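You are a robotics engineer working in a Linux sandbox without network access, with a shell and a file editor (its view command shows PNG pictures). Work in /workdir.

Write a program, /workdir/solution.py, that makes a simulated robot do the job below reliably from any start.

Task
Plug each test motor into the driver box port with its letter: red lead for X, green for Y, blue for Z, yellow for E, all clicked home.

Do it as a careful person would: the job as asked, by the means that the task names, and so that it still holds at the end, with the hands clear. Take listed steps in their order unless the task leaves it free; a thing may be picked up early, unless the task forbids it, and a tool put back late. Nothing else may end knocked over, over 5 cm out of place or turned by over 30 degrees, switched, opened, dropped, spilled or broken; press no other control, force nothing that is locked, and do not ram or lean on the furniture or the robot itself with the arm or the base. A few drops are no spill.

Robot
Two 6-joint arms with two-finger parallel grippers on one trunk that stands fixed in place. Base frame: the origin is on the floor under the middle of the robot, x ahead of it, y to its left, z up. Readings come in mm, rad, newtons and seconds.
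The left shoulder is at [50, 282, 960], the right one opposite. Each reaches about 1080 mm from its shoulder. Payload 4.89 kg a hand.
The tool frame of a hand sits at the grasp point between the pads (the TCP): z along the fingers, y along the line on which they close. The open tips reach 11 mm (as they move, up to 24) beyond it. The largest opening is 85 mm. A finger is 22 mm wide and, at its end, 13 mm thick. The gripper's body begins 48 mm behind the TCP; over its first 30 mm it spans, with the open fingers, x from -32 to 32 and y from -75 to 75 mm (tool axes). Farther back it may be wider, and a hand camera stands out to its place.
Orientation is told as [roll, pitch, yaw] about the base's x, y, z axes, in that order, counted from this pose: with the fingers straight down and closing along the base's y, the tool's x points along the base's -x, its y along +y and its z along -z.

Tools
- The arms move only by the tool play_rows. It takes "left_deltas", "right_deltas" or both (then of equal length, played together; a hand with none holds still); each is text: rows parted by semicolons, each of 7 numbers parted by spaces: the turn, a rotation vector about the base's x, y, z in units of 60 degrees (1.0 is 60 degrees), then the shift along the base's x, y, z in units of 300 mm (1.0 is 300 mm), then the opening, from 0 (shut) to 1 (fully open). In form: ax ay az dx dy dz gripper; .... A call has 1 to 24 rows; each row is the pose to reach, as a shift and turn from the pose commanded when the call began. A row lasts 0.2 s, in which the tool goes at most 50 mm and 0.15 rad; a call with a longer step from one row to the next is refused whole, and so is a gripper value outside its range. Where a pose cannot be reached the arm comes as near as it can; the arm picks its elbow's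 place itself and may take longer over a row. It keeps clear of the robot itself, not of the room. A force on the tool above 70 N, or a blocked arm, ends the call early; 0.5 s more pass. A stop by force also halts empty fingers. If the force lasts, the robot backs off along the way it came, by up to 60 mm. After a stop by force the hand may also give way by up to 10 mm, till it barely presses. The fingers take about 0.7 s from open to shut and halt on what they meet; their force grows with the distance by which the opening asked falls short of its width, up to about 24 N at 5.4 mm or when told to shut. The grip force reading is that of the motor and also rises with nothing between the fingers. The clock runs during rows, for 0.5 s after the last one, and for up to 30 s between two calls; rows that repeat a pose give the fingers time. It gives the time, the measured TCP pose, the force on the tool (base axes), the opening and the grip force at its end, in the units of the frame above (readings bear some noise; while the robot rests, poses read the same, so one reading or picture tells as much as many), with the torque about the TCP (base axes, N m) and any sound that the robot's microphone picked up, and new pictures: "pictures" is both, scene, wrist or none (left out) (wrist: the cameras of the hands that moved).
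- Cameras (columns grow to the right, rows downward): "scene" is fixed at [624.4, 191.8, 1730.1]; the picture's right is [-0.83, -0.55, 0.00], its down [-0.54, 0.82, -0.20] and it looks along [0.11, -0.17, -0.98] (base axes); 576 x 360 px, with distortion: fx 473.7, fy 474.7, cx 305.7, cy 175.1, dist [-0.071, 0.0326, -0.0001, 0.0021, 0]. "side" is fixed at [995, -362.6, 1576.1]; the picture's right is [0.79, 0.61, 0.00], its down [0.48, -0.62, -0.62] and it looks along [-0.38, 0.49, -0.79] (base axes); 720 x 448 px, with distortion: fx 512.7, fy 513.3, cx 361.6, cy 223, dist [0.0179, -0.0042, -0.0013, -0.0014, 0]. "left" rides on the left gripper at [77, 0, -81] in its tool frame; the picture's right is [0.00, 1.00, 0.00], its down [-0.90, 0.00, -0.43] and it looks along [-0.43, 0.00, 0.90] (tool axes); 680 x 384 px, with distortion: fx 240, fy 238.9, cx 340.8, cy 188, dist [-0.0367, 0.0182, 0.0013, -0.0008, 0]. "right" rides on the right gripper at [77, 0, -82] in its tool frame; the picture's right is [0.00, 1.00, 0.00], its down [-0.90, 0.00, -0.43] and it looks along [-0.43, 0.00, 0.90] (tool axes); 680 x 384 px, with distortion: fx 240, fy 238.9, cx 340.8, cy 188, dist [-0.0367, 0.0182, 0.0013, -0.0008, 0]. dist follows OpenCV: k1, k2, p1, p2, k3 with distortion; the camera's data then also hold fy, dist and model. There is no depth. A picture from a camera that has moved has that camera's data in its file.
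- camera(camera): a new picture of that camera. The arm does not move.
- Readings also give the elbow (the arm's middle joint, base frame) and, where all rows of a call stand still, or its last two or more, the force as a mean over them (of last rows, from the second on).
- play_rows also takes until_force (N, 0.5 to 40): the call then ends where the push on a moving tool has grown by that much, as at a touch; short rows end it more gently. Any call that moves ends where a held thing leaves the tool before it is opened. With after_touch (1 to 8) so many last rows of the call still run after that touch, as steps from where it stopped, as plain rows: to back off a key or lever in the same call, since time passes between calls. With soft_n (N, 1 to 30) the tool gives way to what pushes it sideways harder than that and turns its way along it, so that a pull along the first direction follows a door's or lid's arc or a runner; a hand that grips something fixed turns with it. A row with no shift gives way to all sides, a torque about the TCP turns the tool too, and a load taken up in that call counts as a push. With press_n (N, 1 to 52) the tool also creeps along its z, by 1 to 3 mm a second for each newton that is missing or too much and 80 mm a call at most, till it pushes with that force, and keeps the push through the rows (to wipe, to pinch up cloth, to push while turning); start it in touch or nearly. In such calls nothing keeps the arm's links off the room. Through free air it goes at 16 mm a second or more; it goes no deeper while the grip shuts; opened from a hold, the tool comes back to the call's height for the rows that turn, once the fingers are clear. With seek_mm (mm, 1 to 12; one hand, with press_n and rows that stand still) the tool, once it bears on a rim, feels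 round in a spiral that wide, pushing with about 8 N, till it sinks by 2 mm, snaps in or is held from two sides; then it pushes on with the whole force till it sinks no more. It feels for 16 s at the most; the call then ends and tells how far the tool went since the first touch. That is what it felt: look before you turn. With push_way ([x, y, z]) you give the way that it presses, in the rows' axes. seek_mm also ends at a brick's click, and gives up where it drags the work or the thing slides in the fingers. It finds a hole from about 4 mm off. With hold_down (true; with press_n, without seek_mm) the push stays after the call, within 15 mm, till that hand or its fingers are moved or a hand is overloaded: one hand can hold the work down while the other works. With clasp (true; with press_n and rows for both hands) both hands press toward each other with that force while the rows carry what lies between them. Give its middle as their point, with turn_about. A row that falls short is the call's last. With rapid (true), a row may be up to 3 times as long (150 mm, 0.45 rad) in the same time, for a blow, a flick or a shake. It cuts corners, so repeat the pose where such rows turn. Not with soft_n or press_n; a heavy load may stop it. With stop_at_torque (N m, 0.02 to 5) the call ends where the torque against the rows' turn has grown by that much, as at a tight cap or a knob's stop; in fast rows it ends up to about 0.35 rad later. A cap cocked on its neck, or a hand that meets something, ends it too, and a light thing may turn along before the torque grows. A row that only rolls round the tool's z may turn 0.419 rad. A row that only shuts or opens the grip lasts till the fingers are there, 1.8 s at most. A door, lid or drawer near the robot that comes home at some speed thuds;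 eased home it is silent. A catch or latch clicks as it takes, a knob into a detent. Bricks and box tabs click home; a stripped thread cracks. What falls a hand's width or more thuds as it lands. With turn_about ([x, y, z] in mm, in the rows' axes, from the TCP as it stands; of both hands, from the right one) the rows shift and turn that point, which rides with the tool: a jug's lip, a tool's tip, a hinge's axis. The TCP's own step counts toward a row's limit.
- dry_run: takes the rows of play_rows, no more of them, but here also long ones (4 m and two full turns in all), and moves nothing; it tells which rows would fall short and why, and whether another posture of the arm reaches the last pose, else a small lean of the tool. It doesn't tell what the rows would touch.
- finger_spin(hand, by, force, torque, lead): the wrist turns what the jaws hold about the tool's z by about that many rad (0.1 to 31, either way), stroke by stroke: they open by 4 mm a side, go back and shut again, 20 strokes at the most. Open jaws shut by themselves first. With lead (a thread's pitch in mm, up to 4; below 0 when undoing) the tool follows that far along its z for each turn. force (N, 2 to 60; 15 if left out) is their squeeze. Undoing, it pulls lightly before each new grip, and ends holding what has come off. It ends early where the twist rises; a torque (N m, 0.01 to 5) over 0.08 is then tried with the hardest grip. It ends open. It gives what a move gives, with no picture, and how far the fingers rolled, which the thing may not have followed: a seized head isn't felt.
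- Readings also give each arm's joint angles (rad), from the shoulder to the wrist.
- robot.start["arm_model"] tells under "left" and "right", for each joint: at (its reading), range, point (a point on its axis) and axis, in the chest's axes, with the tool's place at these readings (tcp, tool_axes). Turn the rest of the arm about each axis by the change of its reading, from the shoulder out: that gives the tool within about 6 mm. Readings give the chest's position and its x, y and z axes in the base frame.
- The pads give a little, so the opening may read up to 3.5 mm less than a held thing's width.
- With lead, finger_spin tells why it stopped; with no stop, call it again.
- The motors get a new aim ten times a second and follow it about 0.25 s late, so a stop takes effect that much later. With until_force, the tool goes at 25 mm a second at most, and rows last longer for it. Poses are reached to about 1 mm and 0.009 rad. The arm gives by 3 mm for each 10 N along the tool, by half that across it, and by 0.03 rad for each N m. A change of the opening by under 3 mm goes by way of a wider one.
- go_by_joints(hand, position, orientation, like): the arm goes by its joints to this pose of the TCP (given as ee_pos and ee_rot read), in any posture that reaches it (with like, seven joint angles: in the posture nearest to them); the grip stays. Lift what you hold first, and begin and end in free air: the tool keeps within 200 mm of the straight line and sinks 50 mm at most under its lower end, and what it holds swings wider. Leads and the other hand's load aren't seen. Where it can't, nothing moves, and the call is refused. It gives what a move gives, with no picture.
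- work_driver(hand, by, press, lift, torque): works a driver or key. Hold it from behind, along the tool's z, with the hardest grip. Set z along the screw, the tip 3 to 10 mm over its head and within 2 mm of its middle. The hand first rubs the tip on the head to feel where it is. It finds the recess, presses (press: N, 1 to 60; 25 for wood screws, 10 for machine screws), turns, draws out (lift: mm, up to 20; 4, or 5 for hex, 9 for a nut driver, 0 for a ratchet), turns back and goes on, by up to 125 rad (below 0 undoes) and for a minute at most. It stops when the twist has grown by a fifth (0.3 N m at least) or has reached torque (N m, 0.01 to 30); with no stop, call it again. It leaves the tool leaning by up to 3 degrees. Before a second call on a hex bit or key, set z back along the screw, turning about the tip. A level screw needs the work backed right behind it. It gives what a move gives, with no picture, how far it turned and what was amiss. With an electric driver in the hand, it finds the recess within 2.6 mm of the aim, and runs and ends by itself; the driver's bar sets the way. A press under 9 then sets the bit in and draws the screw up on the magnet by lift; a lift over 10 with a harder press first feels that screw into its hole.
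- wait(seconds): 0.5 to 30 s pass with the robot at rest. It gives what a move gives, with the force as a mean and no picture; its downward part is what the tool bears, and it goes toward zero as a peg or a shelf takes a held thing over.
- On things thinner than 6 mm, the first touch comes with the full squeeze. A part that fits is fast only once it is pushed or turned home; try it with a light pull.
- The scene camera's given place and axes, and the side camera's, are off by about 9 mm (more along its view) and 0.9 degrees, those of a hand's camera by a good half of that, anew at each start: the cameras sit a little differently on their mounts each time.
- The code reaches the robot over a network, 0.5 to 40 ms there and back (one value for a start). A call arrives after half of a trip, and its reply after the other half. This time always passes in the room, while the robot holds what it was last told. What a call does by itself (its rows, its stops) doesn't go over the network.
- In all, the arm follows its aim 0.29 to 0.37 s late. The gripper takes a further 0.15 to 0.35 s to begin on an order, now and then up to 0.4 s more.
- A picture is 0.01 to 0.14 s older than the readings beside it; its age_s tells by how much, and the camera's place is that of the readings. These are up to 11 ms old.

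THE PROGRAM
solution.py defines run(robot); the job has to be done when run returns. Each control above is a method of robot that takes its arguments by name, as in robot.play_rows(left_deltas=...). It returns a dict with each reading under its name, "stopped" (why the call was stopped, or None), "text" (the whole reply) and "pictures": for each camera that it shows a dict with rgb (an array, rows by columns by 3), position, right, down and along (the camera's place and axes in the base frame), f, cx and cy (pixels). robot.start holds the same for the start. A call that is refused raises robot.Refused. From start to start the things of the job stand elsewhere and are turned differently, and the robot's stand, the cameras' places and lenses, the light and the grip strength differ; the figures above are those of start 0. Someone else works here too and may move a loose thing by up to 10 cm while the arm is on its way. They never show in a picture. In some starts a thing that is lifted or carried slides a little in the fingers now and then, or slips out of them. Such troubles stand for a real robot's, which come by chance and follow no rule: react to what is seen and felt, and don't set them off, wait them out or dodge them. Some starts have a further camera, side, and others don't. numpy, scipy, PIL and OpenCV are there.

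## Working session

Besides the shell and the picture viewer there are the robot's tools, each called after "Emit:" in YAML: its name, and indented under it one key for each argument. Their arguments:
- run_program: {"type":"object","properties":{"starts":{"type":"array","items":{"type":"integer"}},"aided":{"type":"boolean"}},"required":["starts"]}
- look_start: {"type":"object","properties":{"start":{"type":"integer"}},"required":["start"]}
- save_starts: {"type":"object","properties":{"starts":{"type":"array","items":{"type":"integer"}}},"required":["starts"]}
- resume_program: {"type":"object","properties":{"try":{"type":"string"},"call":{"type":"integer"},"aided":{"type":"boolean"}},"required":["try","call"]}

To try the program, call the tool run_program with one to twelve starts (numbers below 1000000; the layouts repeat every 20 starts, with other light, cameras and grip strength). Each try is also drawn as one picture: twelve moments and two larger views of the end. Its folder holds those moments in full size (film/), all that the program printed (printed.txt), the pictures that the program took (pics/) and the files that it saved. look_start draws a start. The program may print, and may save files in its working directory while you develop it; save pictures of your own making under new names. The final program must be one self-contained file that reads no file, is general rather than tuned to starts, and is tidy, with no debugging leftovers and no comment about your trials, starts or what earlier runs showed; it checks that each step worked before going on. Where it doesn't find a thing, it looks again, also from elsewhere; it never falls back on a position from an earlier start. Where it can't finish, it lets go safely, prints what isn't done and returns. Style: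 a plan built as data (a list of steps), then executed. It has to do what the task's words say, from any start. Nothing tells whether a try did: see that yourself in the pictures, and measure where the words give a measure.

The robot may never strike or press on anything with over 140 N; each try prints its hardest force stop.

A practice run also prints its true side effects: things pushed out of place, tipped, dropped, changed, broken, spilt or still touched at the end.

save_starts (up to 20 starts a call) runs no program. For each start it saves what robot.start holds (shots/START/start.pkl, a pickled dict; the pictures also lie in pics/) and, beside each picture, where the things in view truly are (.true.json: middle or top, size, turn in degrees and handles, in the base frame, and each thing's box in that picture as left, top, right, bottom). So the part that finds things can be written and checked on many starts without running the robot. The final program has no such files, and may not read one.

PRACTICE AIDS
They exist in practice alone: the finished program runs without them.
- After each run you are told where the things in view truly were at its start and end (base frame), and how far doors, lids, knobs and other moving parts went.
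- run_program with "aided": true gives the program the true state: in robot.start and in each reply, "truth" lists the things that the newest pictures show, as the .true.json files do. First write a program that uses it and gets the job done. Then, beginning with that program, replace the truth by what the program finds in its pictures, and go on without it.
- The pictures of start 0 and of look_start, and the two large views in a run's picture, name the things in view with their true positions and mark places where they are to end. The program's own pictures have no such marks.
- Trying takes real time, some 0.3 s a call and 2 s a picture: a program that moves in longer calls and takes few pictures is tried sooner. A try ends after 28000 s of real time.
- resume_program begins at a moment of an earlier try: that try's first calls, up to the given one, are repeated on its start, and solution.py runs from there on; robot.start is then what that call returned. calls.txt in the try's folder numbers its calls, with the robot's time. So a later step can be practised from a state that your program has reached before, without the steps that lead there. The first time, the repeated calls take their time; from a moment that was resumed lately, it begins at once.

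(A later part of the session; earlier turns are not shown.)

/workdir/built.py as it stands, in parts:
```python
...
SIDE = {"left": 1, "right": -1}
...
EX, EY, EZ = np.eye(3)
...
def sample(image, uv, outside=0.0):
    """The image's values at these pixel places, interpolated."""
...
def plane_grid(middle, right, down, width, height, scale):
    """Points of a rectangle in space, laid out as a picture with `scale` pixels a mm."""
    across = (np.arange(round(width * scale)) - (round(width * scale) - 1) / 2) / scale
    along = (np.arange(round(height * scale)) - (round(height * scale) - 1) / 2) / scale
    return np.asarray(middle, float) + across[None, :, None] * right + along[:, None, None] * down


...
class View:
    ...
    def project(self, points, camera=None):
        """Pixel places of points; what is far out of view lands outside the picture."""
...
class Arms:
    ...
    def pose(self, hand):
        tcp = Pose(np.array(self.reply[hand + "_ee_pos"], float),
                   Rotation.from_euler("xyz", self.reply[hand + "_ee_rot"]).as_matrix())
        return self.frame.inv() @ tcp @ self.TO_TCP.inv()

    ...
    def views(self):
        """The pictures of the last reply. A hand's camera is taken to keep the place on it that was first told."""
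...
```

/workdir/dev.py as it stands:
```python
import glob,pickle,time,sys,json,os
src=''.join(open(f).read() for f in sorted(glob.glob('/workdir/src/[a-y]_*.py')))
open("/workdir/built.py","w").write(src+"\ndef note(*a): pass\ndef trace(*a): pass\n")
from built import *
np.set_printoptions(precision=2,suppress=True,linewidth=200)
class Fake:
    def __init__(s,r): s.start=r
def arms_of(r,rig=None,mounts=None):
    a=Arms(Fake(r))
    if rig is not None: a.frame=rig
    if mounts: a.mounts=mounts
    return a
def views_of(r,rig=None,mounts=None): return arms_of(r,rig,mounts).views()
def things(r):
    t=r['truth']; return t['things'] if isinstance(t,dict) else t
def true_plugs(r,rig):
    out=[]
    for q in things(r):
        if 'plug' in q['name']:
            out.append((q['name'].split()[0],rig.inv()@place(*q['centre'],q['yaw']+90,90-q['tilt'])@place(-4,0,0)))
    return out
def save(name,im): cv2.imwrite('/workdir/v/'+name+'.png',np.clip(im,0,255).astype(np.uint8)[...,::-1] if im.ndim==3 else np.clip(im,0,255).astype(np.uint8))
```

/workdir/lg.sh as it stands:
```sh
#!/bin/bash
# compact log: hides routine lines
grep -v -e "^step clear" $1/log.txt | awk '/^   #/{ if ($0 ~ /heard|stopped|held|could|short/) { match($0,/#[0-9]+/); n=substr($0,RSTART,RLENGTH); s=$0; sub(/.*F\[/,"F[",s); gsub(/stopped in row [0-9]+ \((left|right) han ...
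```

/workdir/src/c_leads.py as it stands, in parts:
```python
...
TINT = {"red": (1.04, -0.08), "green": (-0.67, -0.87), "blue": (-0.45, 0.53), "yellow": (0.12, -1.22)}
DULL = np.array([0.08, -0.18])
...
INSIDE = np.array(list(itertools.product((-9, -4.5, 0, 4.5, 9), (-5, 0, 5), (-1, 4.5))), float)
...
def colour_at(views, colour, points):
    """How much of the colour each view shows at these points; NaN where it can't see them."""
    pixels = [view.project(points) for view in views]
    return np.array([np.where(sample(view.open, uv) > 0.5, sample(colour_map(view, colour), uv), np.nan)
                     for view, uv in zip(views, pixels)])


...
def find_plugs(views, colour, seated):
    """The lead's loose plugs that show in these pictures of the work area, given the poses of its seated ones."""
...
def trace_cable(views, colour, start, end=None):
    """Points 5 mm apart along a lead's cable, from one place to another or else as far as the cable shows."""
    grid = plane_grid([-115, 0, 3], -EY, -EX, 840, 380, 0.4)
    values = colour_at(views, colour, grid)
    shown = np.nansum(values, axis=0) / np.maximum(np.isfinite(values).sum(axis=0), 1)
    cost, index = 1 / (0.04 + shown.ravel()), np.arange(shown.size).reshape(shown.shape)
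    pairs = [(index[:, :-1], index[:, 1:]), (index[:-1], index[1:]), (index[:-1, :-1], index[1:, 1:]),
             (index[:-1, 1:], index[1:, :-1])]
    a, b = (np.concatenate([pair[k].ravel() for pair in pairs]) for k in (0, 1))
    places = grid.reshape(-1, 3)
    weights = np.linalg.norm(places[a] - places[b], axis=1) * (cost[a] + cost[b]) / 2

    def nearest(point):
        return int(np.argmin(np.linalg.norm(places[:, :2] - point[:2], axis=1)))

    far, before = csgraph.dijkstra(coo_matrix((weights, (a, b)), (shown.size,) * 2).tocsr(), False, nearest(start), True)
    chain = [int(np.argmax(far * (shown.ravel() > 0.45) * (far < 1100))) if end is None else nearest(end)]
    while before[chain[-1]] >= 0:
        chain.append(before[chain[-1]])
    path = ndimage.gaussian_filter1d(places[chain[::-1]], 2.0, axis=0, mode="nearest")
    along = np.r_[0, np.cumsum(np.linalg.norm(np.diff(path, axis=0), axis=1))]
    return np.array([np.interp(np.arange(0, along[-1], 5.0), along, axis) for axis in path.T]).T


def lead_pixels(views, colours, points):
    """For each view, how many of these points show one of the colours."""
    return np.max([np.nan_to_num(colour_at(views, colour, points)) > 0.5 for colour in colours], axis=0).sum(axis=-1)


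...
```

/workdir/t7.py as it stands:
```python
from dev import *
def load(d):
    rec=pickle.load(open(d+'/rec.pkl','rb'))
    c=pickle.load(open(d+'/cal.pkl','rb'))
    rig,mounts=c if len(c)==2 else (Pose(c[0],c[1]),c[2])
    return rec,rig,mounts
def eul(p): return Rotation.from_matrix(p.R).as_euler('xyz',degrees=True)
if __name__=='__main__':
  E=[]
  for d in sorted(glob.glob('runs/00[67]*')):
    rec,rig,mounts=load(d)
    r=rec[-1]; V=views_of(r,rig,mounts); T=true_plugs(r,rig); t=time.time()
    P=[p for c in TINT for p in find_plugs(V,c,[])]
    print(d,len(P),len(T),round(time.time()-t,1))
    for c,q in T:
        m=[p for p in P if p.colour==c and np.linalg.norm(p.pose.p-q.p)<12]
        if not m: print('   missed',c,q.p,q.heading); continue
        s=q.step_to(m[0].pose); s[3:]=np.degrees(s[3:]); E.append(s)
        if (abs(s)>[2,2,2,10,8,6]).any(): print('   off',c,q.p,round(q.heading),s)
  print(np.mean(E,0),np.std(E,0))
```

View /workdir/runs/009_start68/film.png

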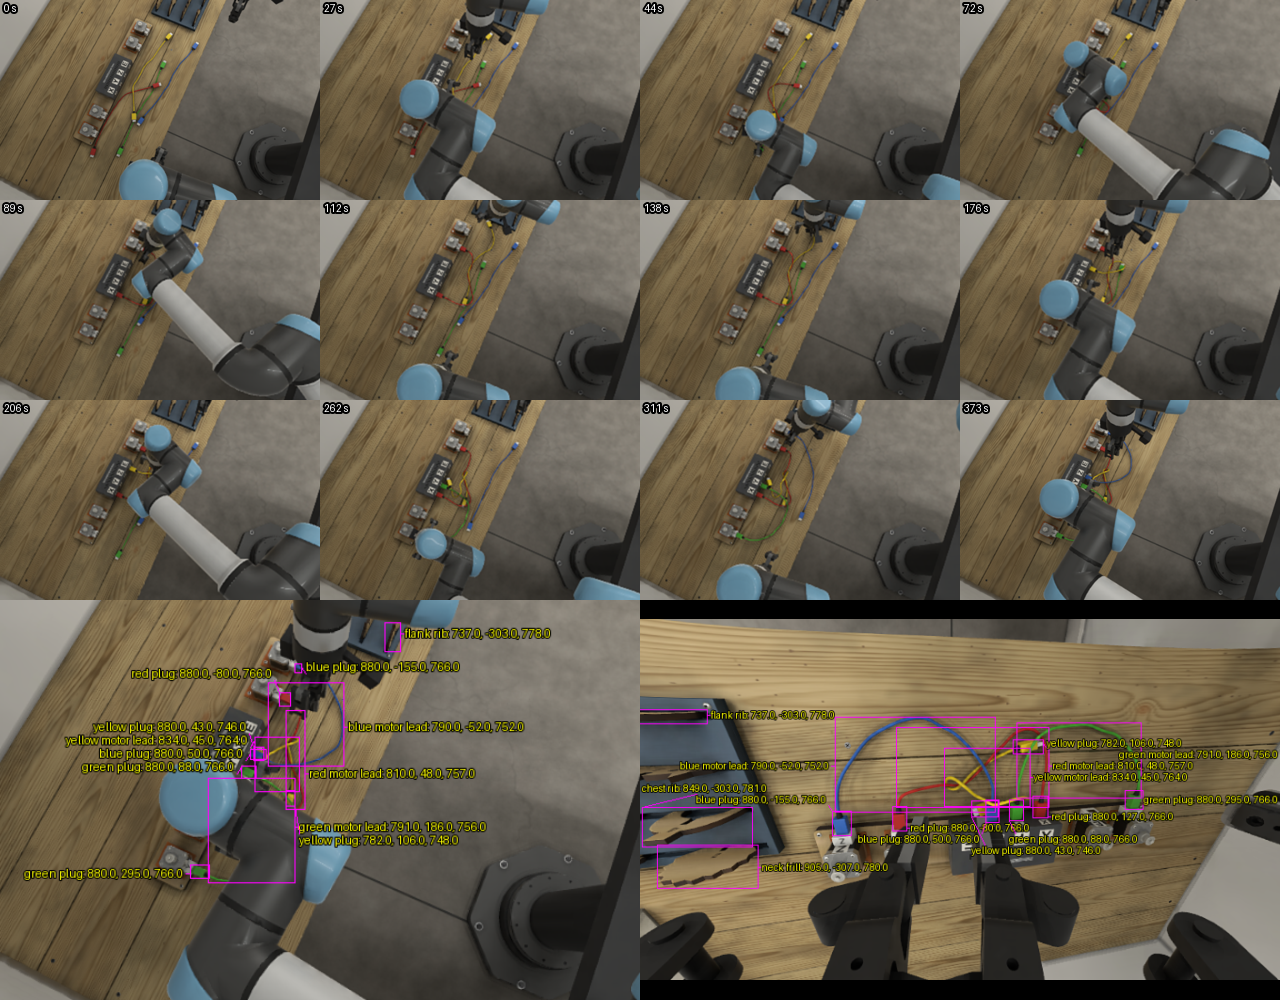

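```bash
cd /workdir/runs && ../lg.sh 009_start75 | grep -v -e "in hand" -e "^ aim" -e "^ pushed" | cut -c1-200; echo; ../lg.sh 009_start76 | grep -v -e "in hand" -e "^ aim" -e "^ pushed" -e "^ closer" | cut -c1-200 | head -70
```

```text
survey [] r(-106.4 272.8 4.6|92 -1 1) r(-107.9 -99.3 5.6|-95 1 -2) g(-7.8 74.6 5.8|83 1 0) g(-84.1 -288.6 5.2|-103 -0 -0) b(-88.1 -232.7 5.5|-89 0 -2) b(-125.5 137.8 6.5|101 2 3) y(-32.4 142.1 5.1|81 
 closer green (-7.8 74.6 5.8|83 1 0) -> (-8.2 75.2 6.3|83 -1 1) true (-8.4 75.3 4.9|83 0 0) 1.00 1.00
 ends ('left', '(-14.2 75.9 9.3|-7 0 0)', 32.0, 3.01, None)
   #11 F[ 0.4  0.7 -0.3] o31.4 {'until_force': 5.0} TOUCH 
survey [] r(-106.5 272.8 4.7|92 -1 1) r(-108.0 -99.3 5.7|-95 0 -2) g(-8.1 74.6 6.0|83 1 1) g(-84.1 -288.8 4.9|-104 -1 -1) b(-88.2 -233.0 4.9|-89 -0 -2) b(-125.5 137.9 6.7|101 1 3) y(-32.4 142.2 5.0|81
 cable None
step plug port Y
 closer green (-84.1 -288.8 4.9|-104 -1 -1) -> (-84.7 -286.8 6.2|-100 1 -1) true (-84.2 -287.8 4.9|-101 0 0) 0.98 1.00
 sides ('right', '(-84.4 -285.3 5.3|-100 -20 0)', 27.0, 0.86, None)
   #30 F[-1.4 -1.   2.3] o16.2 {'until_force': 16} TOUCH ['heard: snap']
survey ['port Y'] r(-106.5 272.1 5.2|92 0 0) r(-108.1 -99.3 6.2|-95 1 -1) g(-6.8 86.1 6.6|91 2 -0) b(-88.3 -232.9 5.3|-87 -1 -1) b(-125.6 137.5 6.9|101 2 3) y(-26.4 -229.2 5.4|-89 1 -1) y(-32.7 142.2 
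step plug motor Y
 closer green (-6.8 86.1 6.6|91 2 -0) -> (-6.8 86.5 6.4|92 -1 -0) true (-5.8 87.3 4.9|92 0 0) 1.00 1.00
 ends ('left', '(-12.8 86.3 9.3|2 -21 0)', 32.0, 4.09, None)
aside [-76.8  86.1   6. ]
   #41 F[ 0.2 -0.4  1.5] o23.9 {'until_force': 2} TOUCH 
survey ['port Y'] r(-106.8 272.2 5.1|91 -1 0) r(-108.4 -99.5 5.7|-95 0 -2) g(-71.5 85.8 6.7|119 1 0) b(-88.5 -233.0 5.0|-88 1 -1) b(-125.9 137.5 6.9|100 1 3) y(-34.9 143.5 5.3|80 -1 1) y(-26.8 -227.7 
 closer green (-71.5 85.8 6.7|119 1 0) -> (-71.1 85.9 6.2|119 2 0) true (-71.0 85.8 5.1|119 3 0) 0.97 1.00
 sides ('left', '(-70.4 84.6 5.3|119 -20 0)', 27.0, 0.75, None)
   #55 F[-0.3 -0.3 -1.1] o16.3 {'until_force': 16} TOUCH ['heard: snap']
survey ['port Y', 'motor Y'] r(-106.4 273.0 4.6|93 -1 0) r(-108.2 -100.1 6.3|-94 0 -2) b(-88.4 -232.7 5.4|-87 1 -2) b(-125.9 137.5 6.8|100 1 2) y(-61.4 169.2 8.3|63 2 -1) y(-39.3 -189.0 5.0|-72 -0 -3)
step plug motor E
 cable ('left', '(-83.8 63.2 0.5|87 0 0)', 18.0, 3.18, '(-89.9 -46.6 5.5|87 0 0)')
   #63 F[-0.5 -0.5  1. ] o18.1 {'until_force': 2.0} TOUCH 
   #66 F[-0.  -0.1  0.1] o2.9   ['heard: pop']
survey ['motor Y'] r(-106.5 273.2 4.6|92 -1 0) r(-113.5 -100.2 5.5|-89 1 0) g(-78.4 -78.1 6.4|-62 1 2) b(-88.7 -232.6 4.9|-83 0 -2) b(-126.0 138.8 6.5|98 2 1) y(-101.4 78.3 7.3|83 -0 4) y(-14.6 -264.9
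  MISMATCH green (-12.9 221.5 24.9|11 0 0)
 closer yellow (-101.4 78.3 7.3|83 -0 4) -> (-101.1 79.1 6.2|77 -0 2) true (-101.6 78.4 7.4|80 6 -0) 0.97 1.00
 sides ('left', '(-101.4 77.6 7.3|77 -12 -0)', 27.0, 1.15, None)
   #84 F[-1.6  0.3 -0.4] o16.6 {'until_force': 16} TOUCH 
   #90 F[ 3.  -0.2 -1.5] o16.6 {'until_force': 16} TOUCH 
   #91 F[-9.8  0.1  1.8] o16.6 {'press_n': 16, 'seek_mm': 5} it sank and bears again, or is held from two sides; the commanded pose is now th ['the left tool went since the firs
survey ['motor Y', 'motor E'] r(-106.8 272.8 5.1|93 -1 0) r(-113.0 -100.4 5.5|-90 -1 0) g(-88.7 -34.6 7.5|-45 3 -0) b(-88.9 -232.3 5.2|-84 1 -2) b(-126.2 138.5 6.9|98 1 1) y(-62.9 -162.5 4.3|-72 -1 -3
  MISMATCH green (-12.9 222.7 24.9|9 0 0)
step plug port E
 closer yellow (-62.9 -162.5 4.3|-72 -1 -3) -> (-63.6 -161.6 6.1|-71 1 -0) true (-63.3 -162.9 4.9|-71 0 0) 0.97 1.00
 sides ('right', '(-64.1 -160.2 5.3|-71 -20 0)', 27.0, 0.15, None)
   #109 F[-1.2  0.6 -0.1] o16.1 {'until_force': 16} TOUCH ['heard: snap']
survey ['port E', 'motor Y', 'motor E'] r(-106.5 272.5 5.3|92 -1 0) r(-112.9 -100.7 6.2|-89 -1 -2) g(-93.0 -29.6 8.1|-41 3 -0) b(-89.0 -231.9 5.8|-83 0 -2) b(-127.3 136.6 6.9|90 1 3)
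  MISMATCH green (-12.9 222.7 24.9|9 0 0)
step plug port Z
 closer blue (-127.3 136.6 6.9|90 1 3) -> (-127.3 136.4 6.3|88 0 -0) true (-127.1 137.3 4.9|88 0 0) 1.00 1.00
 sides ('left', '(-127.4 134.9 7.3|88 -12 0)', 27.0, 1.09, None)
   #124 F[ 3.5  1.4 -0.2] o16.2 {'until_force': 16} TOUCH 
   #128 F[-0.9  0.6 -1.2] o16.2 {'until_force': 16} TOUCH ['heard: snap']
survey ['port Z', 'port E', 'motor Y', 'motor E'] r(-106.4 273.1 4.4|92 -1 0) r(-128.1 -99.7 5.2|-99 -0 -0) g(-86.8 -34.0 6.4|-40 3 -0) b(-87.4 -235.8 4.0|-92 -0 -1)
  MISMATCH green (-12.9 222.8 24.9|8 0 0)
step plug motor Z
 closer blue (-87.4 -235.8 4.0|-92 -0 -1) -> (-88.0 -234.0 6.0|-90 0 -0) true (-88.0 -234.7 4.9|-90 0 0) 0.98 1.00
 sides ('right', '(-88.0 -232.5 5.3|-90 -20 -0)', 27.0, 0.09, None)
   #142 F[0.3 3.1 0.1] o15.7 {'until_force': 16} TOUCH ['heard: snap']
survey ['port Z', 'port E', 'motor Y', 'motor E', 'motor Z'] r(-106.4 265.8 5.0|93 -0 -1) r(-142.5 -105.4 6.2|-111 -1 -0) g(-87.4 -34.1 7.5|-39 3 -1)
  MISMATCH green (-12.9 222.8 24.9|8 0 0)
step plug port X
 closer red (-106.4 265.8 5.0|93 -0 -1) -> (-106.6 263.9 5.8|91 2 0) true (-106.9 264.3 4.9|91 0 0) 0.97 1.00
 sides ('left', '(-106.5 262.4 5.3|91 -20 0)', 27.0, 0.2, None)
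   #157 F[-0.1 -0.9  0. ] o16.1 {'until_force': 16} TOUCH ['heard: snap']
survey ['port X', 'port Z', 'port E', 'motor Y', 'motor E', 'motor Z'] r(-142.6 -143.3 5.9|-104 2 -1) g(-84.0 -37.0 6.7|-38 1 -0)
  MISMATCH green (-12.9 222.8 24.9|8 0 0)
step plug motor X
 closer red (-142.6 -143.3 5.9|-104 2 -1) -> (-142.9 -143.0 6.0|-104 1 1) true (-143.0 -142.8 5.1|-104 2 0) 0.97 1.00
 sides ('right', '(-142.5 -141.6 7.3|-104 -12 0)', 27.0, 1.06, None)
   #172 F[-0.2  3.5 -0.9] o16.0 {'until_force': 16} TOUCH ['heard: snap']
survey ['port X', 'port Z', 'port E', 'motor Y', 'motor E', 'motor X', 'motor Z']
  MISMATCH green (-12.9 222.8 24.9|8 0 0)
  MISMATCH green (-51.7 -61.8 4.9|-47 0 0)
step plug port Y
 cable ('left', '(-98.7 -15.8 0.5|-41 0 0)', 18.0, 2.73, '(-174.1 49.9 5.5|-41 0 0)')
   #182 F[1.7 0.8 1. ] o17.8 {'until_force': 2.0} TOUCH 
survey ['port X', 'port Z', 'port E', 'motor Y', 'motor E', 'motor X', 'motor Z']
  MISMATCH green (-12.9 222.8 24.9|8 0 0)
  MISMATCH green (-52.7 -58.8 4.9|-46 0 0)
 cable None
step plug port Y
 cable None
rig (888.0 69.7 741.1|0 0 0) real 608

survey [] r(-9.6 -62.3 6.7|-81 3 -0) r(-133.1 284.1 5.8|108 1 -0) g(-69.5 -291.6 6.1|-99 -1 0) g(-210.5 0.8 6.9|161 -2 0) b(-13.1 94.6 6.1|71 -1 1) b(-123.2 -260.0 6.1|-102 -2 -0) y(-23.8 167.8 5.3|82
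 ends ('left', '(-19.5 96.6 9.3|-20 -7 -0)', 32.0, 2.78, None)
aside [-68.1  74.6   6. ]
survey [] r(-18.6 -66.7 6.2|-52 -1 -1) r(-132.4 282.9 6.0|104 -1 -1) g(-69.3 -292.6 6.0|-100 -1 0) g(-218.3 8.9 6.9|150 -1 1) b(-66.2 75.5 6.6|75 1 -2) b(-129.9 -289.5 5.3|-106 -2 -1) y(-39.2 160.6 7.
 ends ('left', '(-23.3 -70.6 9.3|38 -21 -0)', 32.0, 4.72, None)
aside [-73.6 -66.7   6. ]
survey [] r(-72.7 -71.4 6.9|-68 2 1) r(-133.8 295.6 6.1|100 -1 -0) g(-68.9 -291.2 6.3|-98 -2 -0) g(-220.0 11.1 7.4|150 -2 1) b(-65.0 78.2 6.8|77 1 -2) b(-129.5 -286.9 5.9|-100 -2 -1) y(-38.5 162.4 6.9
step plug port X
 sides ('left', '(-133.9 292.9 5.3|99 -20 0)', 27.0, 0.05, None)
   #38 F[-3.1  0.4  1.3] o15.8 {'until_force': 16} TOUCH ['heard: snap']
survey ['port X'] r(-44.0 -79.2 5.9|-62 -2 1) g(-69.2 -291.1 6.3|-97 -1 -0) g(-220.3 10.9 7.2|150 -0 1) b(-129.9 -286.7 6.2|-100 -1 -1) b(8.8 -426.3 21.4|107 0 2) y(-38.4 162.9 7.2|55 3 -2) y(-157.2 -
  MISMATCH blue (-64.9 78.0 5.7|77 0 0)
step plug motor X
 sides ('right', '(-44.4 -77.9 7.9|-60 -20 8)', 27.0, 1.72, None)
   #52 F[-3.6  1.   0.2] o16.4 {'until_force': 16} TOUCH 
   #58 F[-2.6  0.3  0. ] o16.4 {'until_force': 16} TOUCH 
   #59 F[-8.9 -0.3  1.1] o15.9 {'press_n': 16, 'seek_mm': 5} it sank and bears again, or is held from two sides; the commanded pose is now t ['the right tool went since the firs
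survey ['port X', 'motor X'] g(-68.9 -291.3 6.4|-98 -2 -0) g(-235.8 18.4 6.4|136 -1 -0) b(-66.0 77.5 6.7|74 1 -1) b(-129.7 -287.3 5.9|-99 -2 -1) y(-66.0 140.4 7.4|54 2 -2) y(-155.9 -204.9 6.5|-82 1 2)
step plug motor Z
 sides ('right', '(-129.6 -284.6 5.3|-98 -20 0)', 27.0, 0.15, None)
   #75 F[-2.8 -0.3  1.7] o15.9 {'until_force': 16} TOUCH ['heard: snap']
survey ['port X', 'motor X', 'motor Z'] g(-68.7 -291.9 6.5|-96 -1 0) g(-236.4 18.6 6.2|137 -1 -0) b(8.0 -424.3 22.7|108 -1 1) y(-66.0 140.5 7.4|53 2 -2) y(-156.0 -204.8 6.5|-81 1 2)
  MISMATCH blue (-72.5 54.1 5.7|68 0 0)
step plug port Z
 cable None
step plug port E
 sides ('right', '(-155.8 -203.2 5.3|-83 -20 -0)', 27.0, 0.43, None)
   #89 F[-0.3  0.2 -0.6] o15.6 {'until_force': 16} TOUCH ['heard: snap']
survey ['port X', 'port E', 'motor X', 'motor Z'] g(-67.3 -294.4 5.6|-92 -1 -0) g(-233.9 17.5 5.9|145 -2 -0) b(7.2 -421.3 19.8|107 1 2) y(-59.6 145.8 5.4|64 2 -3)
  MISMATCH blue (-70.6 58.2 5.7|66 0 0)
step plug motor E
 sides ('left', '(-60.7 144.0 5.3|67 -20 -0)', 27.0, 0.14, None)
   #103 F[ 0.3 -0.6  3.2] o0.1 {'until_force': 16} TOUCH 
survey ['port X', 'port E', 'motor X', 'motor Z'] g(-68.1 -284.6 6.5|-81 -0 -1) g(-217.1 34.6 7.9|153 2 1) b(-65.6 71.8 6.4|67 -1 0) y(-19.2 149.0 18.3|1 -2 -2)
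 sides ('left', '(-19.9 148.5 18.1|1 -20 -0)', 27.0, 0.41, None)
   #117 F[-2.4 -1.4 -1.8] o16.0 {'until_force': 16} TOUCH 
   #122 F[-1.9 -0.3 -1.5] o16.0 {'until_force': 16} TOUCH 
   #123 F[-8.4  1.4 -0.9] o16.0 {'press_n': 16, 'seek_mm': 5} it sank and bears again, or is held from two sides; the commanded pose is now th ['the left tool went since the firs
   #128 F[-2.4 -0.7 -0.7] o16.0 {'until_force': 16} TOUCH 
   #129 F[-7.6  1.9 -2.4] o16.0 {'press_n': 16, 'seek_mm': 5} it sank and bears again, or is held from two sides; the commanded pose is now th ['the left tool went since the firs
   #134 F[-2.8  0.2 -1.7] o16.0 {'until_force': 16} TOUCH 
   #135 F[-8.7  1.2 -0.4] o16.0 {'press_n': 16, 'seek_mm': 5} it sank and bears again, or is held from two sides; the commanded pose is now th ['the left tool went since the firs
   #138 F[-1.2  0.8  1.2] o16.0 {'until_force': 2} TOUCH 
survey ['port X', 'port E', 'motor X', 'motor Z'] g(-68.3 -284.7 6.5|-81 -0 -2) g(-209.1 45.8 8.2|140 1 0) b(-67.5 70.1 6.5|67 -1 -1) y(-83.3 186.1 7.3|52 2 -0)
 sides ('left', '(-83.9 185.0 5.3|52 -20 0)', 27.0, 0.08, None)
   #151 F[-2.3 -0.4 -0.4] o16.2 {'until_force': 16} TOUCH ['heard: snap']
survey ['port X', 'port E', 'motor E', 'motor X', 'motor Z'] g(-68.3 -283.1 5.4|-81 -0 -2) g(-203.8 50.6 7.2|142 0 1) b(-66.7 74.6 6.7|63 3 -2)
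step plug port Y
 sides ('right', '(-69.1 -279.9 6.7|-79 -28 0)', 27.0, 1.54, None)
   #165 F[-2.3 -0.7 -0.6] o16.2 {'until_force': 16} TOUCH 
   #170 F[-2.4 -0.  -0.1] o16.2 {'until_force': 16} TOUCH 
   #171 F[-8.3 -0.5  0.5] o16.2 {'press_n': 16, 'seek_mm': 5} it sank and bears again, or is held from two sides; the commanded pose is now t ['the right tool went since the firs
survey ['port X', 'port Y', 'port E', 'motor E', 'motor X', 'motor Z'] g(-173.9 89.1 7.4|118 0 -2) b(-66.5 75.2 6.7|67 -0 -0)
step plug motor Y
 sides ('left', '(-173.4 87.4 5.3|118 -20 0)', 27.0, 0.25, None)
   #186 F[-3.1 -2.3  0.4] o16.3 {'until_force': 16} TOUCH ['heard: snap']
survey ['port X', 'port Y', 'port E', 'motor Y', 'motor E', 'motor X', 'motor Z'] b(-66.4 75.5 6.7|67 2 -0)
step plug port Z
 cable ('left', '(-88.0 29.4 0.5|62 0 0)', 18.0, 1.96, '(-111.3 -14.9 5.5|62 0 0)')
   #194 F[0.5 0.  0.3] o18.1 {'until_force': 2.0} TOUCH 
   #197 F[ 0.2  0.8 -0.2] o3.4   ['heard: pop']
   #198 F[ 0.4  1.  -0.3] o3.4 {'until_force': 2}  ['heard: pop']
survey ['port X', 'port E', 'motor E', 'motor X', 'motor Z'] g(-15.3 213.5 27.0|43 -0 0) g(-48.3 -68.6 12.5|-46 2 1) b(6.6 -419.6 21.1|109 1 1)
  MISMATCH red (-12.8 -147.4 25.8|-10 1 0)
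  MISMATCH blue (-110.9 52.9 5.8|77 1 0)
 cable None
 cable None
step plug port Z
 cable None
 cable ('left', '(-83.1 74.4 0.5|46 0 0)', 18.0, 11.62, '(-104.0 283.4 5.5|96 0 0)')
```

```bash
cd /workdir && cat > top.py <<'EOF'
from t7 import *
def top(V,scale=0.9,z=3):
    g=plane_grid([-100,0,z],-EY,-EX,740,290,scale)
    ims=[sample(v.rgb,v.project(g)) for v in V]; ok=[sample(v.open,v.project(g)) for v in V]
    w=[o*(0.02+(g[...,1]*SIDE[v.hand]>0)) for o,v in zip(ok,V)]
    return sum(i*k[...,None] for i,k in zip(ims,w))/(sum(w)[...,None]+1e-6)
def surveys(d):
    rec,rig,m=load(d); eyes={}
    out=[]
    for r in rec:
        a=arms_of(r,rig,m); a.eyes=eyes; V=a.views()
        if len(V)==2 and min(v.pose.p[2] for v in V)>160 and abs(V[0].pose.R[2,1])>0.1: out.append((r['n'] if 'n' in r else 0,V,r))
    return out
def label(im,t):
    im=np.ascontiguousarray(np.clip(im,0,255).astype(np.uint8)); cv2.putText(im,t,(3,14),0,0.5,(255,255,255),1); return im
def sheet2(name,ims,n):
    ims=ims+[np.zeros_like(ims[0])]*(-len(ims)%n)
    save(name,np.vstack([np.hstack(ims[i:i+n]) for i in range(0,len(ims),n)]))
if __name__=='__main__':
    if sys.argv[1]=='first':
        sheet2('a',[label(top(surveys(d)[0][1]),d[-8:]) for d in sys.argv[2:]],2)
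    else:
        S=surveys(sys.argv[1]); 
        lo,hi=(int(sys.argv[2]),int(sys.argv[3])) if len(sys.argv)>2 else (0,9999)
        sheet2('a',[label(top(V,0.72),str(n)) for n,V,r in S[1:] if lo<=n<=hi][:18],3)
EOF
python top.py first runs/009_*
```

```text
(no output)
```

View /workdir/v/a.png

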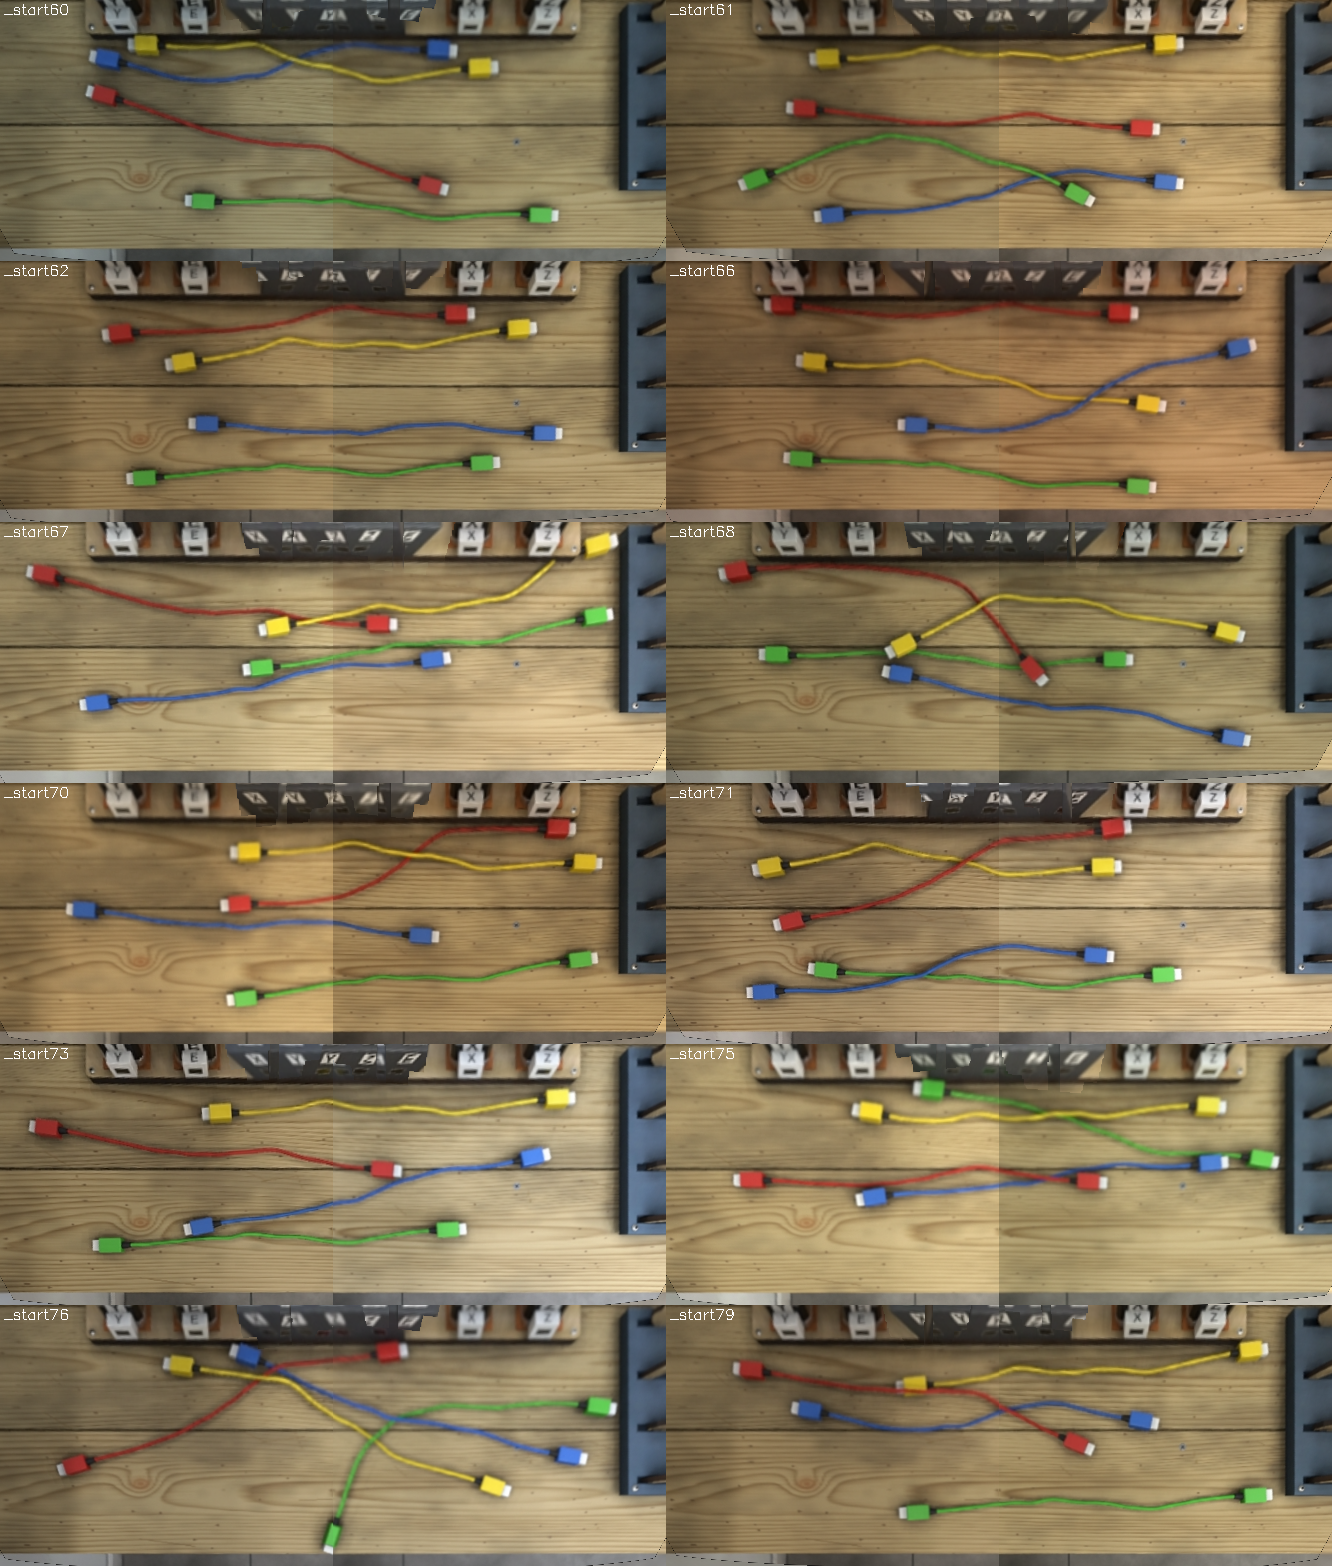

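```bash
cd /workdir && python - <<'EOF'
import glob,re
n=ok=0
for d in sorted(glob.glob('runs/009_*')):
    L=open(d+'/log.txt').read().split('\n')
    for i,l in enumerate(L):
        if l.startswith(' aim'):
            j=max(k for k in range(i) if L[k].startswith(' in hand'))
            snap='snap' in L[i+1]; n+=1; ok+=snap
            if not snap and not d.endswith('67'): print(d[-2:],L[j].split('->')[1][:95],L[i][4:],L[i+2][7:])
print(n,ok)
EOF
python - <<'EOF'
import os; os.chdir('/workdir')
import sys; sys.path.insert(0,'.')
from top import *
sheet2('a',[label(top(surveys('runs/009_start%d'%k)[-1][1],0.72),str(k)) for k in (60,61,62,66,70,71,73,79,67)],3)
EOF
```

```text
62  (-27.1 56.7 24.0|0 1 -0) true (-26.7 57.2 24.2|3 -1 0) rel (1.8 0.0 -3.1|-0 21 0)  (-11.5 0.2 0.4|0 -0 0)  (-8.3 0.1 1.1|0 1 0)
62  (-23.7 56.8 27.3|-0 -0 -0) true (-22.7 58.1 27.2|3 -1 0) rel (1.6 0.1 -2.8|-0 20 0)  (-12.2 -0.1 -0.4|0 0 0)  (-7.3 -0.6 0.7|-0 0 0)
68  (-26.5 -150.6 26.8|0 -0 -0) true (-26.1 -150.6 26.6|-0 0 0) rel (1.4 -0.1 -1.4|0 18 0)  (-12.1 0.4 -0.0|-0 0 0)  (-8.8 0.2 -1.4|-0 1 0)
71  (-26.8 56.5 27.8|0 -1 -0) true (-25.1 56.5 27.9|-0 1 0) rel (3.0 -0.1 -1.4|0 26 0)  (-12.3 0.2 0.0|-0 -0 0)  (-9.4 -0.7 -1.5|-0 0 0)
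71  (-25.2 -149.7 24.2|0 0 0) true (-17.3 -150.7 23.9|178 1 0) rel (0.6 0.0 -2.6|0 27 -0)  (-12.2 0.4 0.8|-0 -0 0)  (-8.0 -0.7 -0.1|-0 0 0)
71  (-24.5 -150.7 25.6|0 1 0) true (-16.3 -151.7 24.9|178 1 0) rel (0.4 -0.0 -2.4|0 28 -0)  (-12.0 0.4 0.0|0 0 0)  (-8.2 -0.7 -0.4|-0 0 0)
71  (-29.1 -224.4 26.0|-0 -0 0) true (-29.3 -223.7 25.9|2 2 0) rel (-1.0 -0.1 -0.9|0 19 0)  (-11.9 0.3 0.5|-0 -0 -0)  (-8.2 -0.1 -1.9|-0 0 -0)
71  (-25.2 -225.9 25.2|-0 0 -0) true (-25.3 -225.6 24.9|1 2 0) rel (-0.8 -0.1 -1.0|0 19 0)  (-12.0 -0.2 -0.5|-0 0 -0)  (-6.6 -0.1 1.2|-0 0 0)
75  (-28.4 150.0 24.9|0 2 0) true (-28.9 150.2 25.4|1 6 0) rel (0.2 0.0 -0.4|0 13 0)  (-12.7 0.6 -0.7|0 0 0)  (-5.8 -0.8 0.8|0 1 0)
75  (-21.9 149.9 26.3|-0 1 0) true (-21.9 150.2 26.2|1 4 0) rel (0.3 -0.0 -0.3|0 14 0)  (-11.7 0.4 -0.5|-0 0 -0)  (-1.7 -0.6 -0.3|0 -0 -0)
75  (-28.7 -17.4 25.2|-0 -0 0) true (-28.0 -17.8 23.9|1 0 0) rel (1.2 0.0 -1.8|0 11 -0)  (-12.2 -0.4 -0.0|-0 0 0)  (-5.0 -0.5 0.5|0 0 0)
76  (-27.2 -149.4 25.4|-0 1 0) true (-27.9 -150.0 24.6|-2 -1 -0) rel (0.9 0.1 -3.3|-0 23 -0)  (-11.8 -0.4 -0.2|0 -0 -0)  (-6.5 0.3 0.1|0 1 -0)
76  (-22.5 -150.7 25.0|0 -1 0) true (-22.9 -151.0 24.6|-2 -2 0) rel (1.0 0.1 -3.5|-0 23 -0)  (-11.5 -0.3 0.4|0 0 -0)  (-6.4 0.7 -0.2|-0 0 0)
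76  (-23.7 149.6 26.0|0 -3 -0) true (-23.6 149.1 23.9|-3 -27 -0) rel (4.8 0.2 -1.2|-0 17 -0)  (-11.8 -0.6 0.2|0 -0 -0)  (-3.2 0.4 -1.5|-0 1 0)
76  (-25.0 151.0 26.9|-0 1 -0) true (-27.9 150.9 26.5|0 -18 0) rel (3.9 0.2 -0.6|-0 20 -0)  (-12.1 -0.0 0.2|-0 0 -0)  (-3.3 -0.6 -2.8|-0 1 -0)
76  (-20.2 149.6 24.3|-0 0 0) true (-22.8 148.9 23.3|0 -20 0) rel (3.2 0.3 -0.1|-0 20 -0)  (-12.2 -0.2 -0.1|0 -0 -0)  (-4.1 -0.6 -2.4|-0 1 -0)
76  (-18.7 149.1 20.7|3 2 2) true (-20.9 148.7 19.5|3 -18 0) rel (3.0 0.3 0.4|-0 21 -0)  (-12.2 -0.2 -0.4|-0 -0 0)  (-4.6 -0.7 -1.8|0 1 -0)
76  (-18.9 148.7 20.9|1 1 -0) true (-19.9 147.8 19.5|1 -18 0) rel (2.3 0.3 0.9|-0 22 -0)  (-11.7 0.0 -0.6|-0 -0 -0)  (-5.1 -0.6 -2.0|-0 1 -0)
76  (-28.1 19.0 26.6|-0 1 -0) true (-26.0 18.9 24.9|0 3 0) rel (0.6 0.1 -0.1|-0 26 -0)  (-11.9 -0.1 -0.2|0 0 0)  (-9.6 0.4 0.1|0 0 0)
76  (-25.4 18.9 25.5|-0 0 -0) true (-23.0 18.9 24.9|0 2 0) rel (0.5 0.2 -0.0|-0 27 -0)  (-12.1 0.6 0.3|-0 -0 0)  (-9.7 0.8 -0.4|0 0 -0)
79  (-24.9 57.2 25.0|-0 -1 -0) true (-23.7 57.8 24.6|3 -1 -0) rel (1.2 0.2 -3.5|-0 20 -0)  (-12.0 0.4 0.3|-0 -0 0)  (-7.3 -0.7 1.3|-0 0 0)
79  (-23.2 56.8 26.1|-0 0 0) true (-21.7 57.9 25.8|2 2 0) rel (0.8 0.2 -3.8|-0 20 -0)  (-12.2 -0.2 -0.4|-0 0 0)  (-7.2 -0.6 -0.4|0 0 -0)
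79  (-26.7 150.6 21.3|-0 -1 -0) true (-26.6 149.2 22.5|-2 -2 0) rel (3.9 -0.0 -4.2|-0 12 -0)  (-12.0 -0.1 -0.5|-0 0 -0)  (-7.2 -0.5 -0.5|-0 1 0)
79  (-23.2 148.8 25.5|0 -0 0) true (-23.6 147.1 26.6|-2 -1 0) rel (4.0 0.0 -4.3|-0 12 -0)  (-11.5 -0.2 -0.4|0 -0 0)  (-7.1 -0.1 0.1|0 0 -0)
79  (-15.9 149.0 32.3|2 14 2) true (-15.4 148.9 32.0|2 19 0) rel (0.7 0.0 -4.3|-0 18 -0)  (-12.7 0.2 0.1|0 0 0)  (-8.3 0.6 -1.5|0 1 -0)
113 84
```

View /workdir/v/a.png

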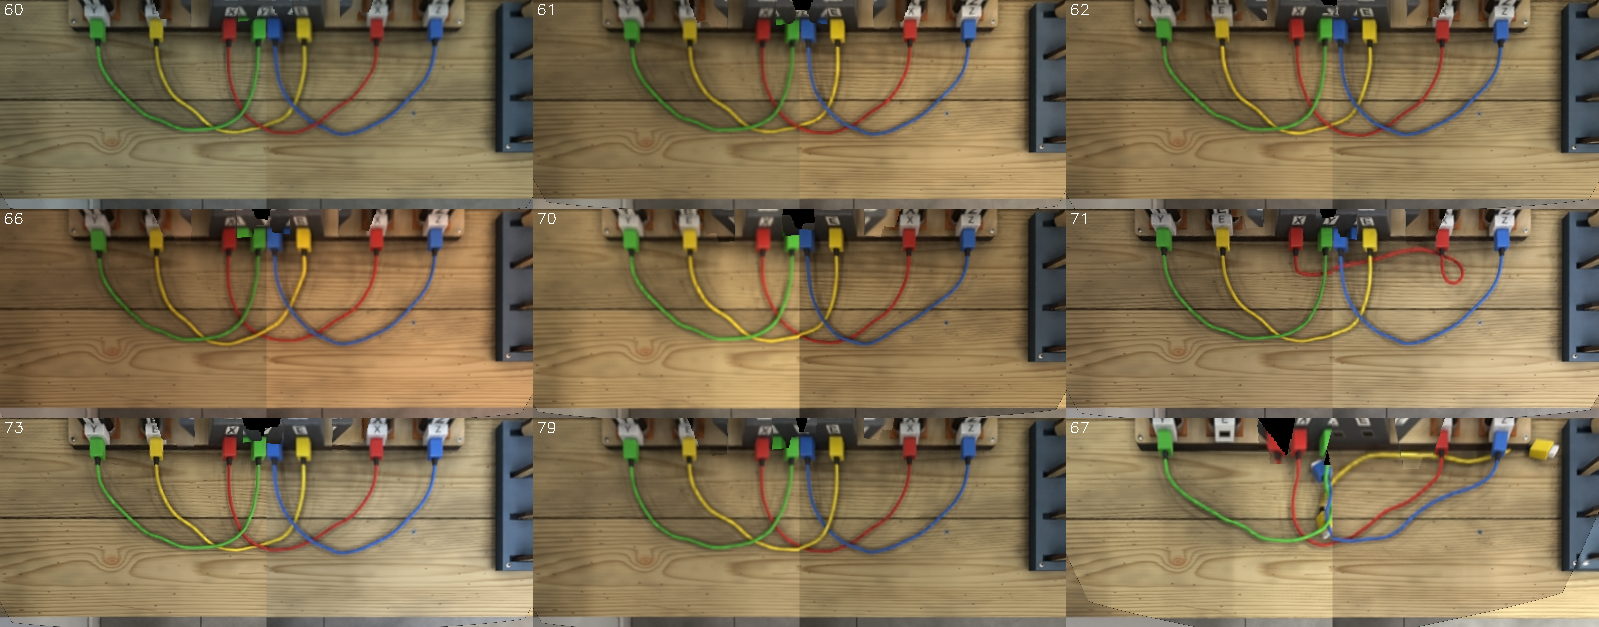

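```bash
cd /workdir && python - <<'EOF'
s=open('src/c_leads.py').read()
s=s.replace('''def lead_pixels(''','''def showing(views, colour, cable):
    """For each point of a cable, how much of its width shows, from 0 where something lies over it to about 1."""
    run = np.gradient(cable, axis=0)
    across = np.cross(EZ, run) / np.linalg.norm(run, axis=1)[:, None]
    widths = colour_at(views, colour, cable[:, None] + np.arange(-9, 9.1, 0.5)[:, None] * across[:, None]).sum(axis=2)
    widths = np.where(np.isnan(widths), 1.0, widths / (np.nanmedian(widths + 1e-6, axis=1, keepdims=True)))
    return np.minimum(widths, 1.0).mean(axis=0)


def lead_pixels(''')
s=s.replace('"""Points 5 mm apart along','"""Points 1 mm apart along').replace("np.arange(0, along[-1], 5.0)","np.arange(0, along[-1] + 3)")
s=s.replace("np.arange(0, along[-1] + 3)","np.arange(along[-1])")
open('src/c_leads.py','w').write(s)
EOF
cat > t17.py <<'EOF'
from top import *
from scipy.spatial.distance import cdist
for d in sorted(glob.glob('runs/009*'))+sorted(glob.glob('runs/007*'))[1:]:
    V=surveys(d)[0][1]; C={}; L={}; S={}; st=[]
    for c in TINT:
        P=find_plugs(V,c,[])
        if len(P)<2: print(d,'missing',c); continue
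        C[c]=trace_cable(V,c,*[p.pose([-23,0,0]) for p in P]); S[c]=showing(V,c,C[c])
        L[c]=np.vstack([C[c]]+[p.pose(np.outer(np.arange(-20,21,2.),EX)) for p in P])
    out=[]
    for a,b in itertools.combinations(C,2):
        def dip(a,b):
            near=cdist(C[a][:,:2],L[b][:,:2]).min(1)<7; near[:4]=near[-4:]=False
            return S[a][near].min() if near.any() else 1
        if cdist(L[a][:,:2],L[b][:,:2]).min()<7: out.append('%s%.2f/%s%.2f'%(a[0],dip(a,b),b[0],dip(b,a)))
    print(d[-2:],[len(c) for c in C.values()],*out)
EOF
python t17.py; python - <<'EOF'
import os,sys; os.chdir('/workdir'); sys.path.insert(0,'.')
from top import *
def strength(v,c,pts):
    l=np.log(sample(v.rgb,v.project(pts))+10); t=l[...,::2]-l[...,1:2]-DULL; a=TINT[c]-DULL
    return t@a/(a@a)
for d in sorted(glob.glob('runs/009*')):
    n,V,r=surveys(d)[0]; rig=load(d)[1]
    o={}
    for c,q in true_plugs(r,rig): o.setdefault(c[0],[]).append(min(np.median(strength(v,c,q(INSIDE))) for v in V))
    tray=plane_grid([-50,-380,10],-EY,-EX,80,160,0.5)
    print(d[-2:],{k:round(float(min(x)),2) for k,x in o.items()},'tray',[round(float(np.percentile(strength(v,'blue',tray),90)),2) for v in V])
EOF
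```

```text
60 [326, 326, 326, 326] b0.00/y0.43
61 [327, 324, 326, 327] g0.81/b0.00
62 [326, 324, 324, 324]
66 [327, 325, 325, 327] b0.74/y0.00
67 [326, 325, 324, 322] r0.00/y0.92
68 [325, 327, 324, 327] r1.00/g0.00 r0.00/y0.97 g0.00/y1.00
70 [324, 324, 325, 325] r0.00/y0.97
71 [326, 327, 323, 326] r0.46/y0.00 g0.00/b0.82
73 [327, 325, 326, 325]
75 [325, 325, 323, 323] r0.84/b0.00 g0.00/y1.00
76 [325, 325, 324, 325] r0.85/b0.00 r0.00/y0.98 g0.00/b0.93 g0.96/y0.01
79 [323, 324, 325, 326] r0.76/b0.00
60 {'r': 0.79, 'g': 0.83, 'b': 0.96, 'y': 0.86} tray [0.47, 0.52]
61 {'r': 0.8, 'g': 0.85, 'b': 0.73, 'y': 0.93} tray [0.34, 0.36]
62 {'r': 0.97, 'g': 0.8, 'b': 0.78, 'y': 0.92} tray [0.41, 0.36]
66 {'r': 1.04, 'g': 0.74, 'b': 0.76, 'y': 0.84} tray [0.28, 0.3]
67 {'r': 0.87, 'g': 0.89, 'b': 0.94, 'y': 0.73} tray [0.44, 0.45]
68 {'r': 0.9, 'g': 0.86, 'b': 0.74, 'y': 0.81} tray [0.42, 0.39]
70 {'r': 0.97, 'g': 0.81, 'b': 0.83, 'y': 0.97} tray [0.35, 0.35]
71 {'r': 1.0, 'g': 0.73, 'b': 0.85, 'y': 0.86} tray [0.46, 0.4]
73 {'r': 0.86, 'g': 0.77, 'b': 0.85, 'y': 0.62} tray [0.52, 0.43]
75 {'r': 0.83, 'g': 0.84, 'b': 0.83, 'y': 0.62} tray [0.42, 0.41]
76 {'r': 0.97, 'g': 0.83, 'b': 0.91, 'y': 0.71} tray [0.51, 0.48]
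79 {'r': 0.91, 'g': 0.78, 'b': 0.87, 'y': 0.85} tray [0.42, 0.41]Traceback (most recent call last):
  File "/workdir/t17.py", line 4, in <module>
    V=surveys(d)[0][1]; C={}; L={}; S={}; st=[]
      ~~~~~~~~~~^^^
IndexError: list index out of range
```

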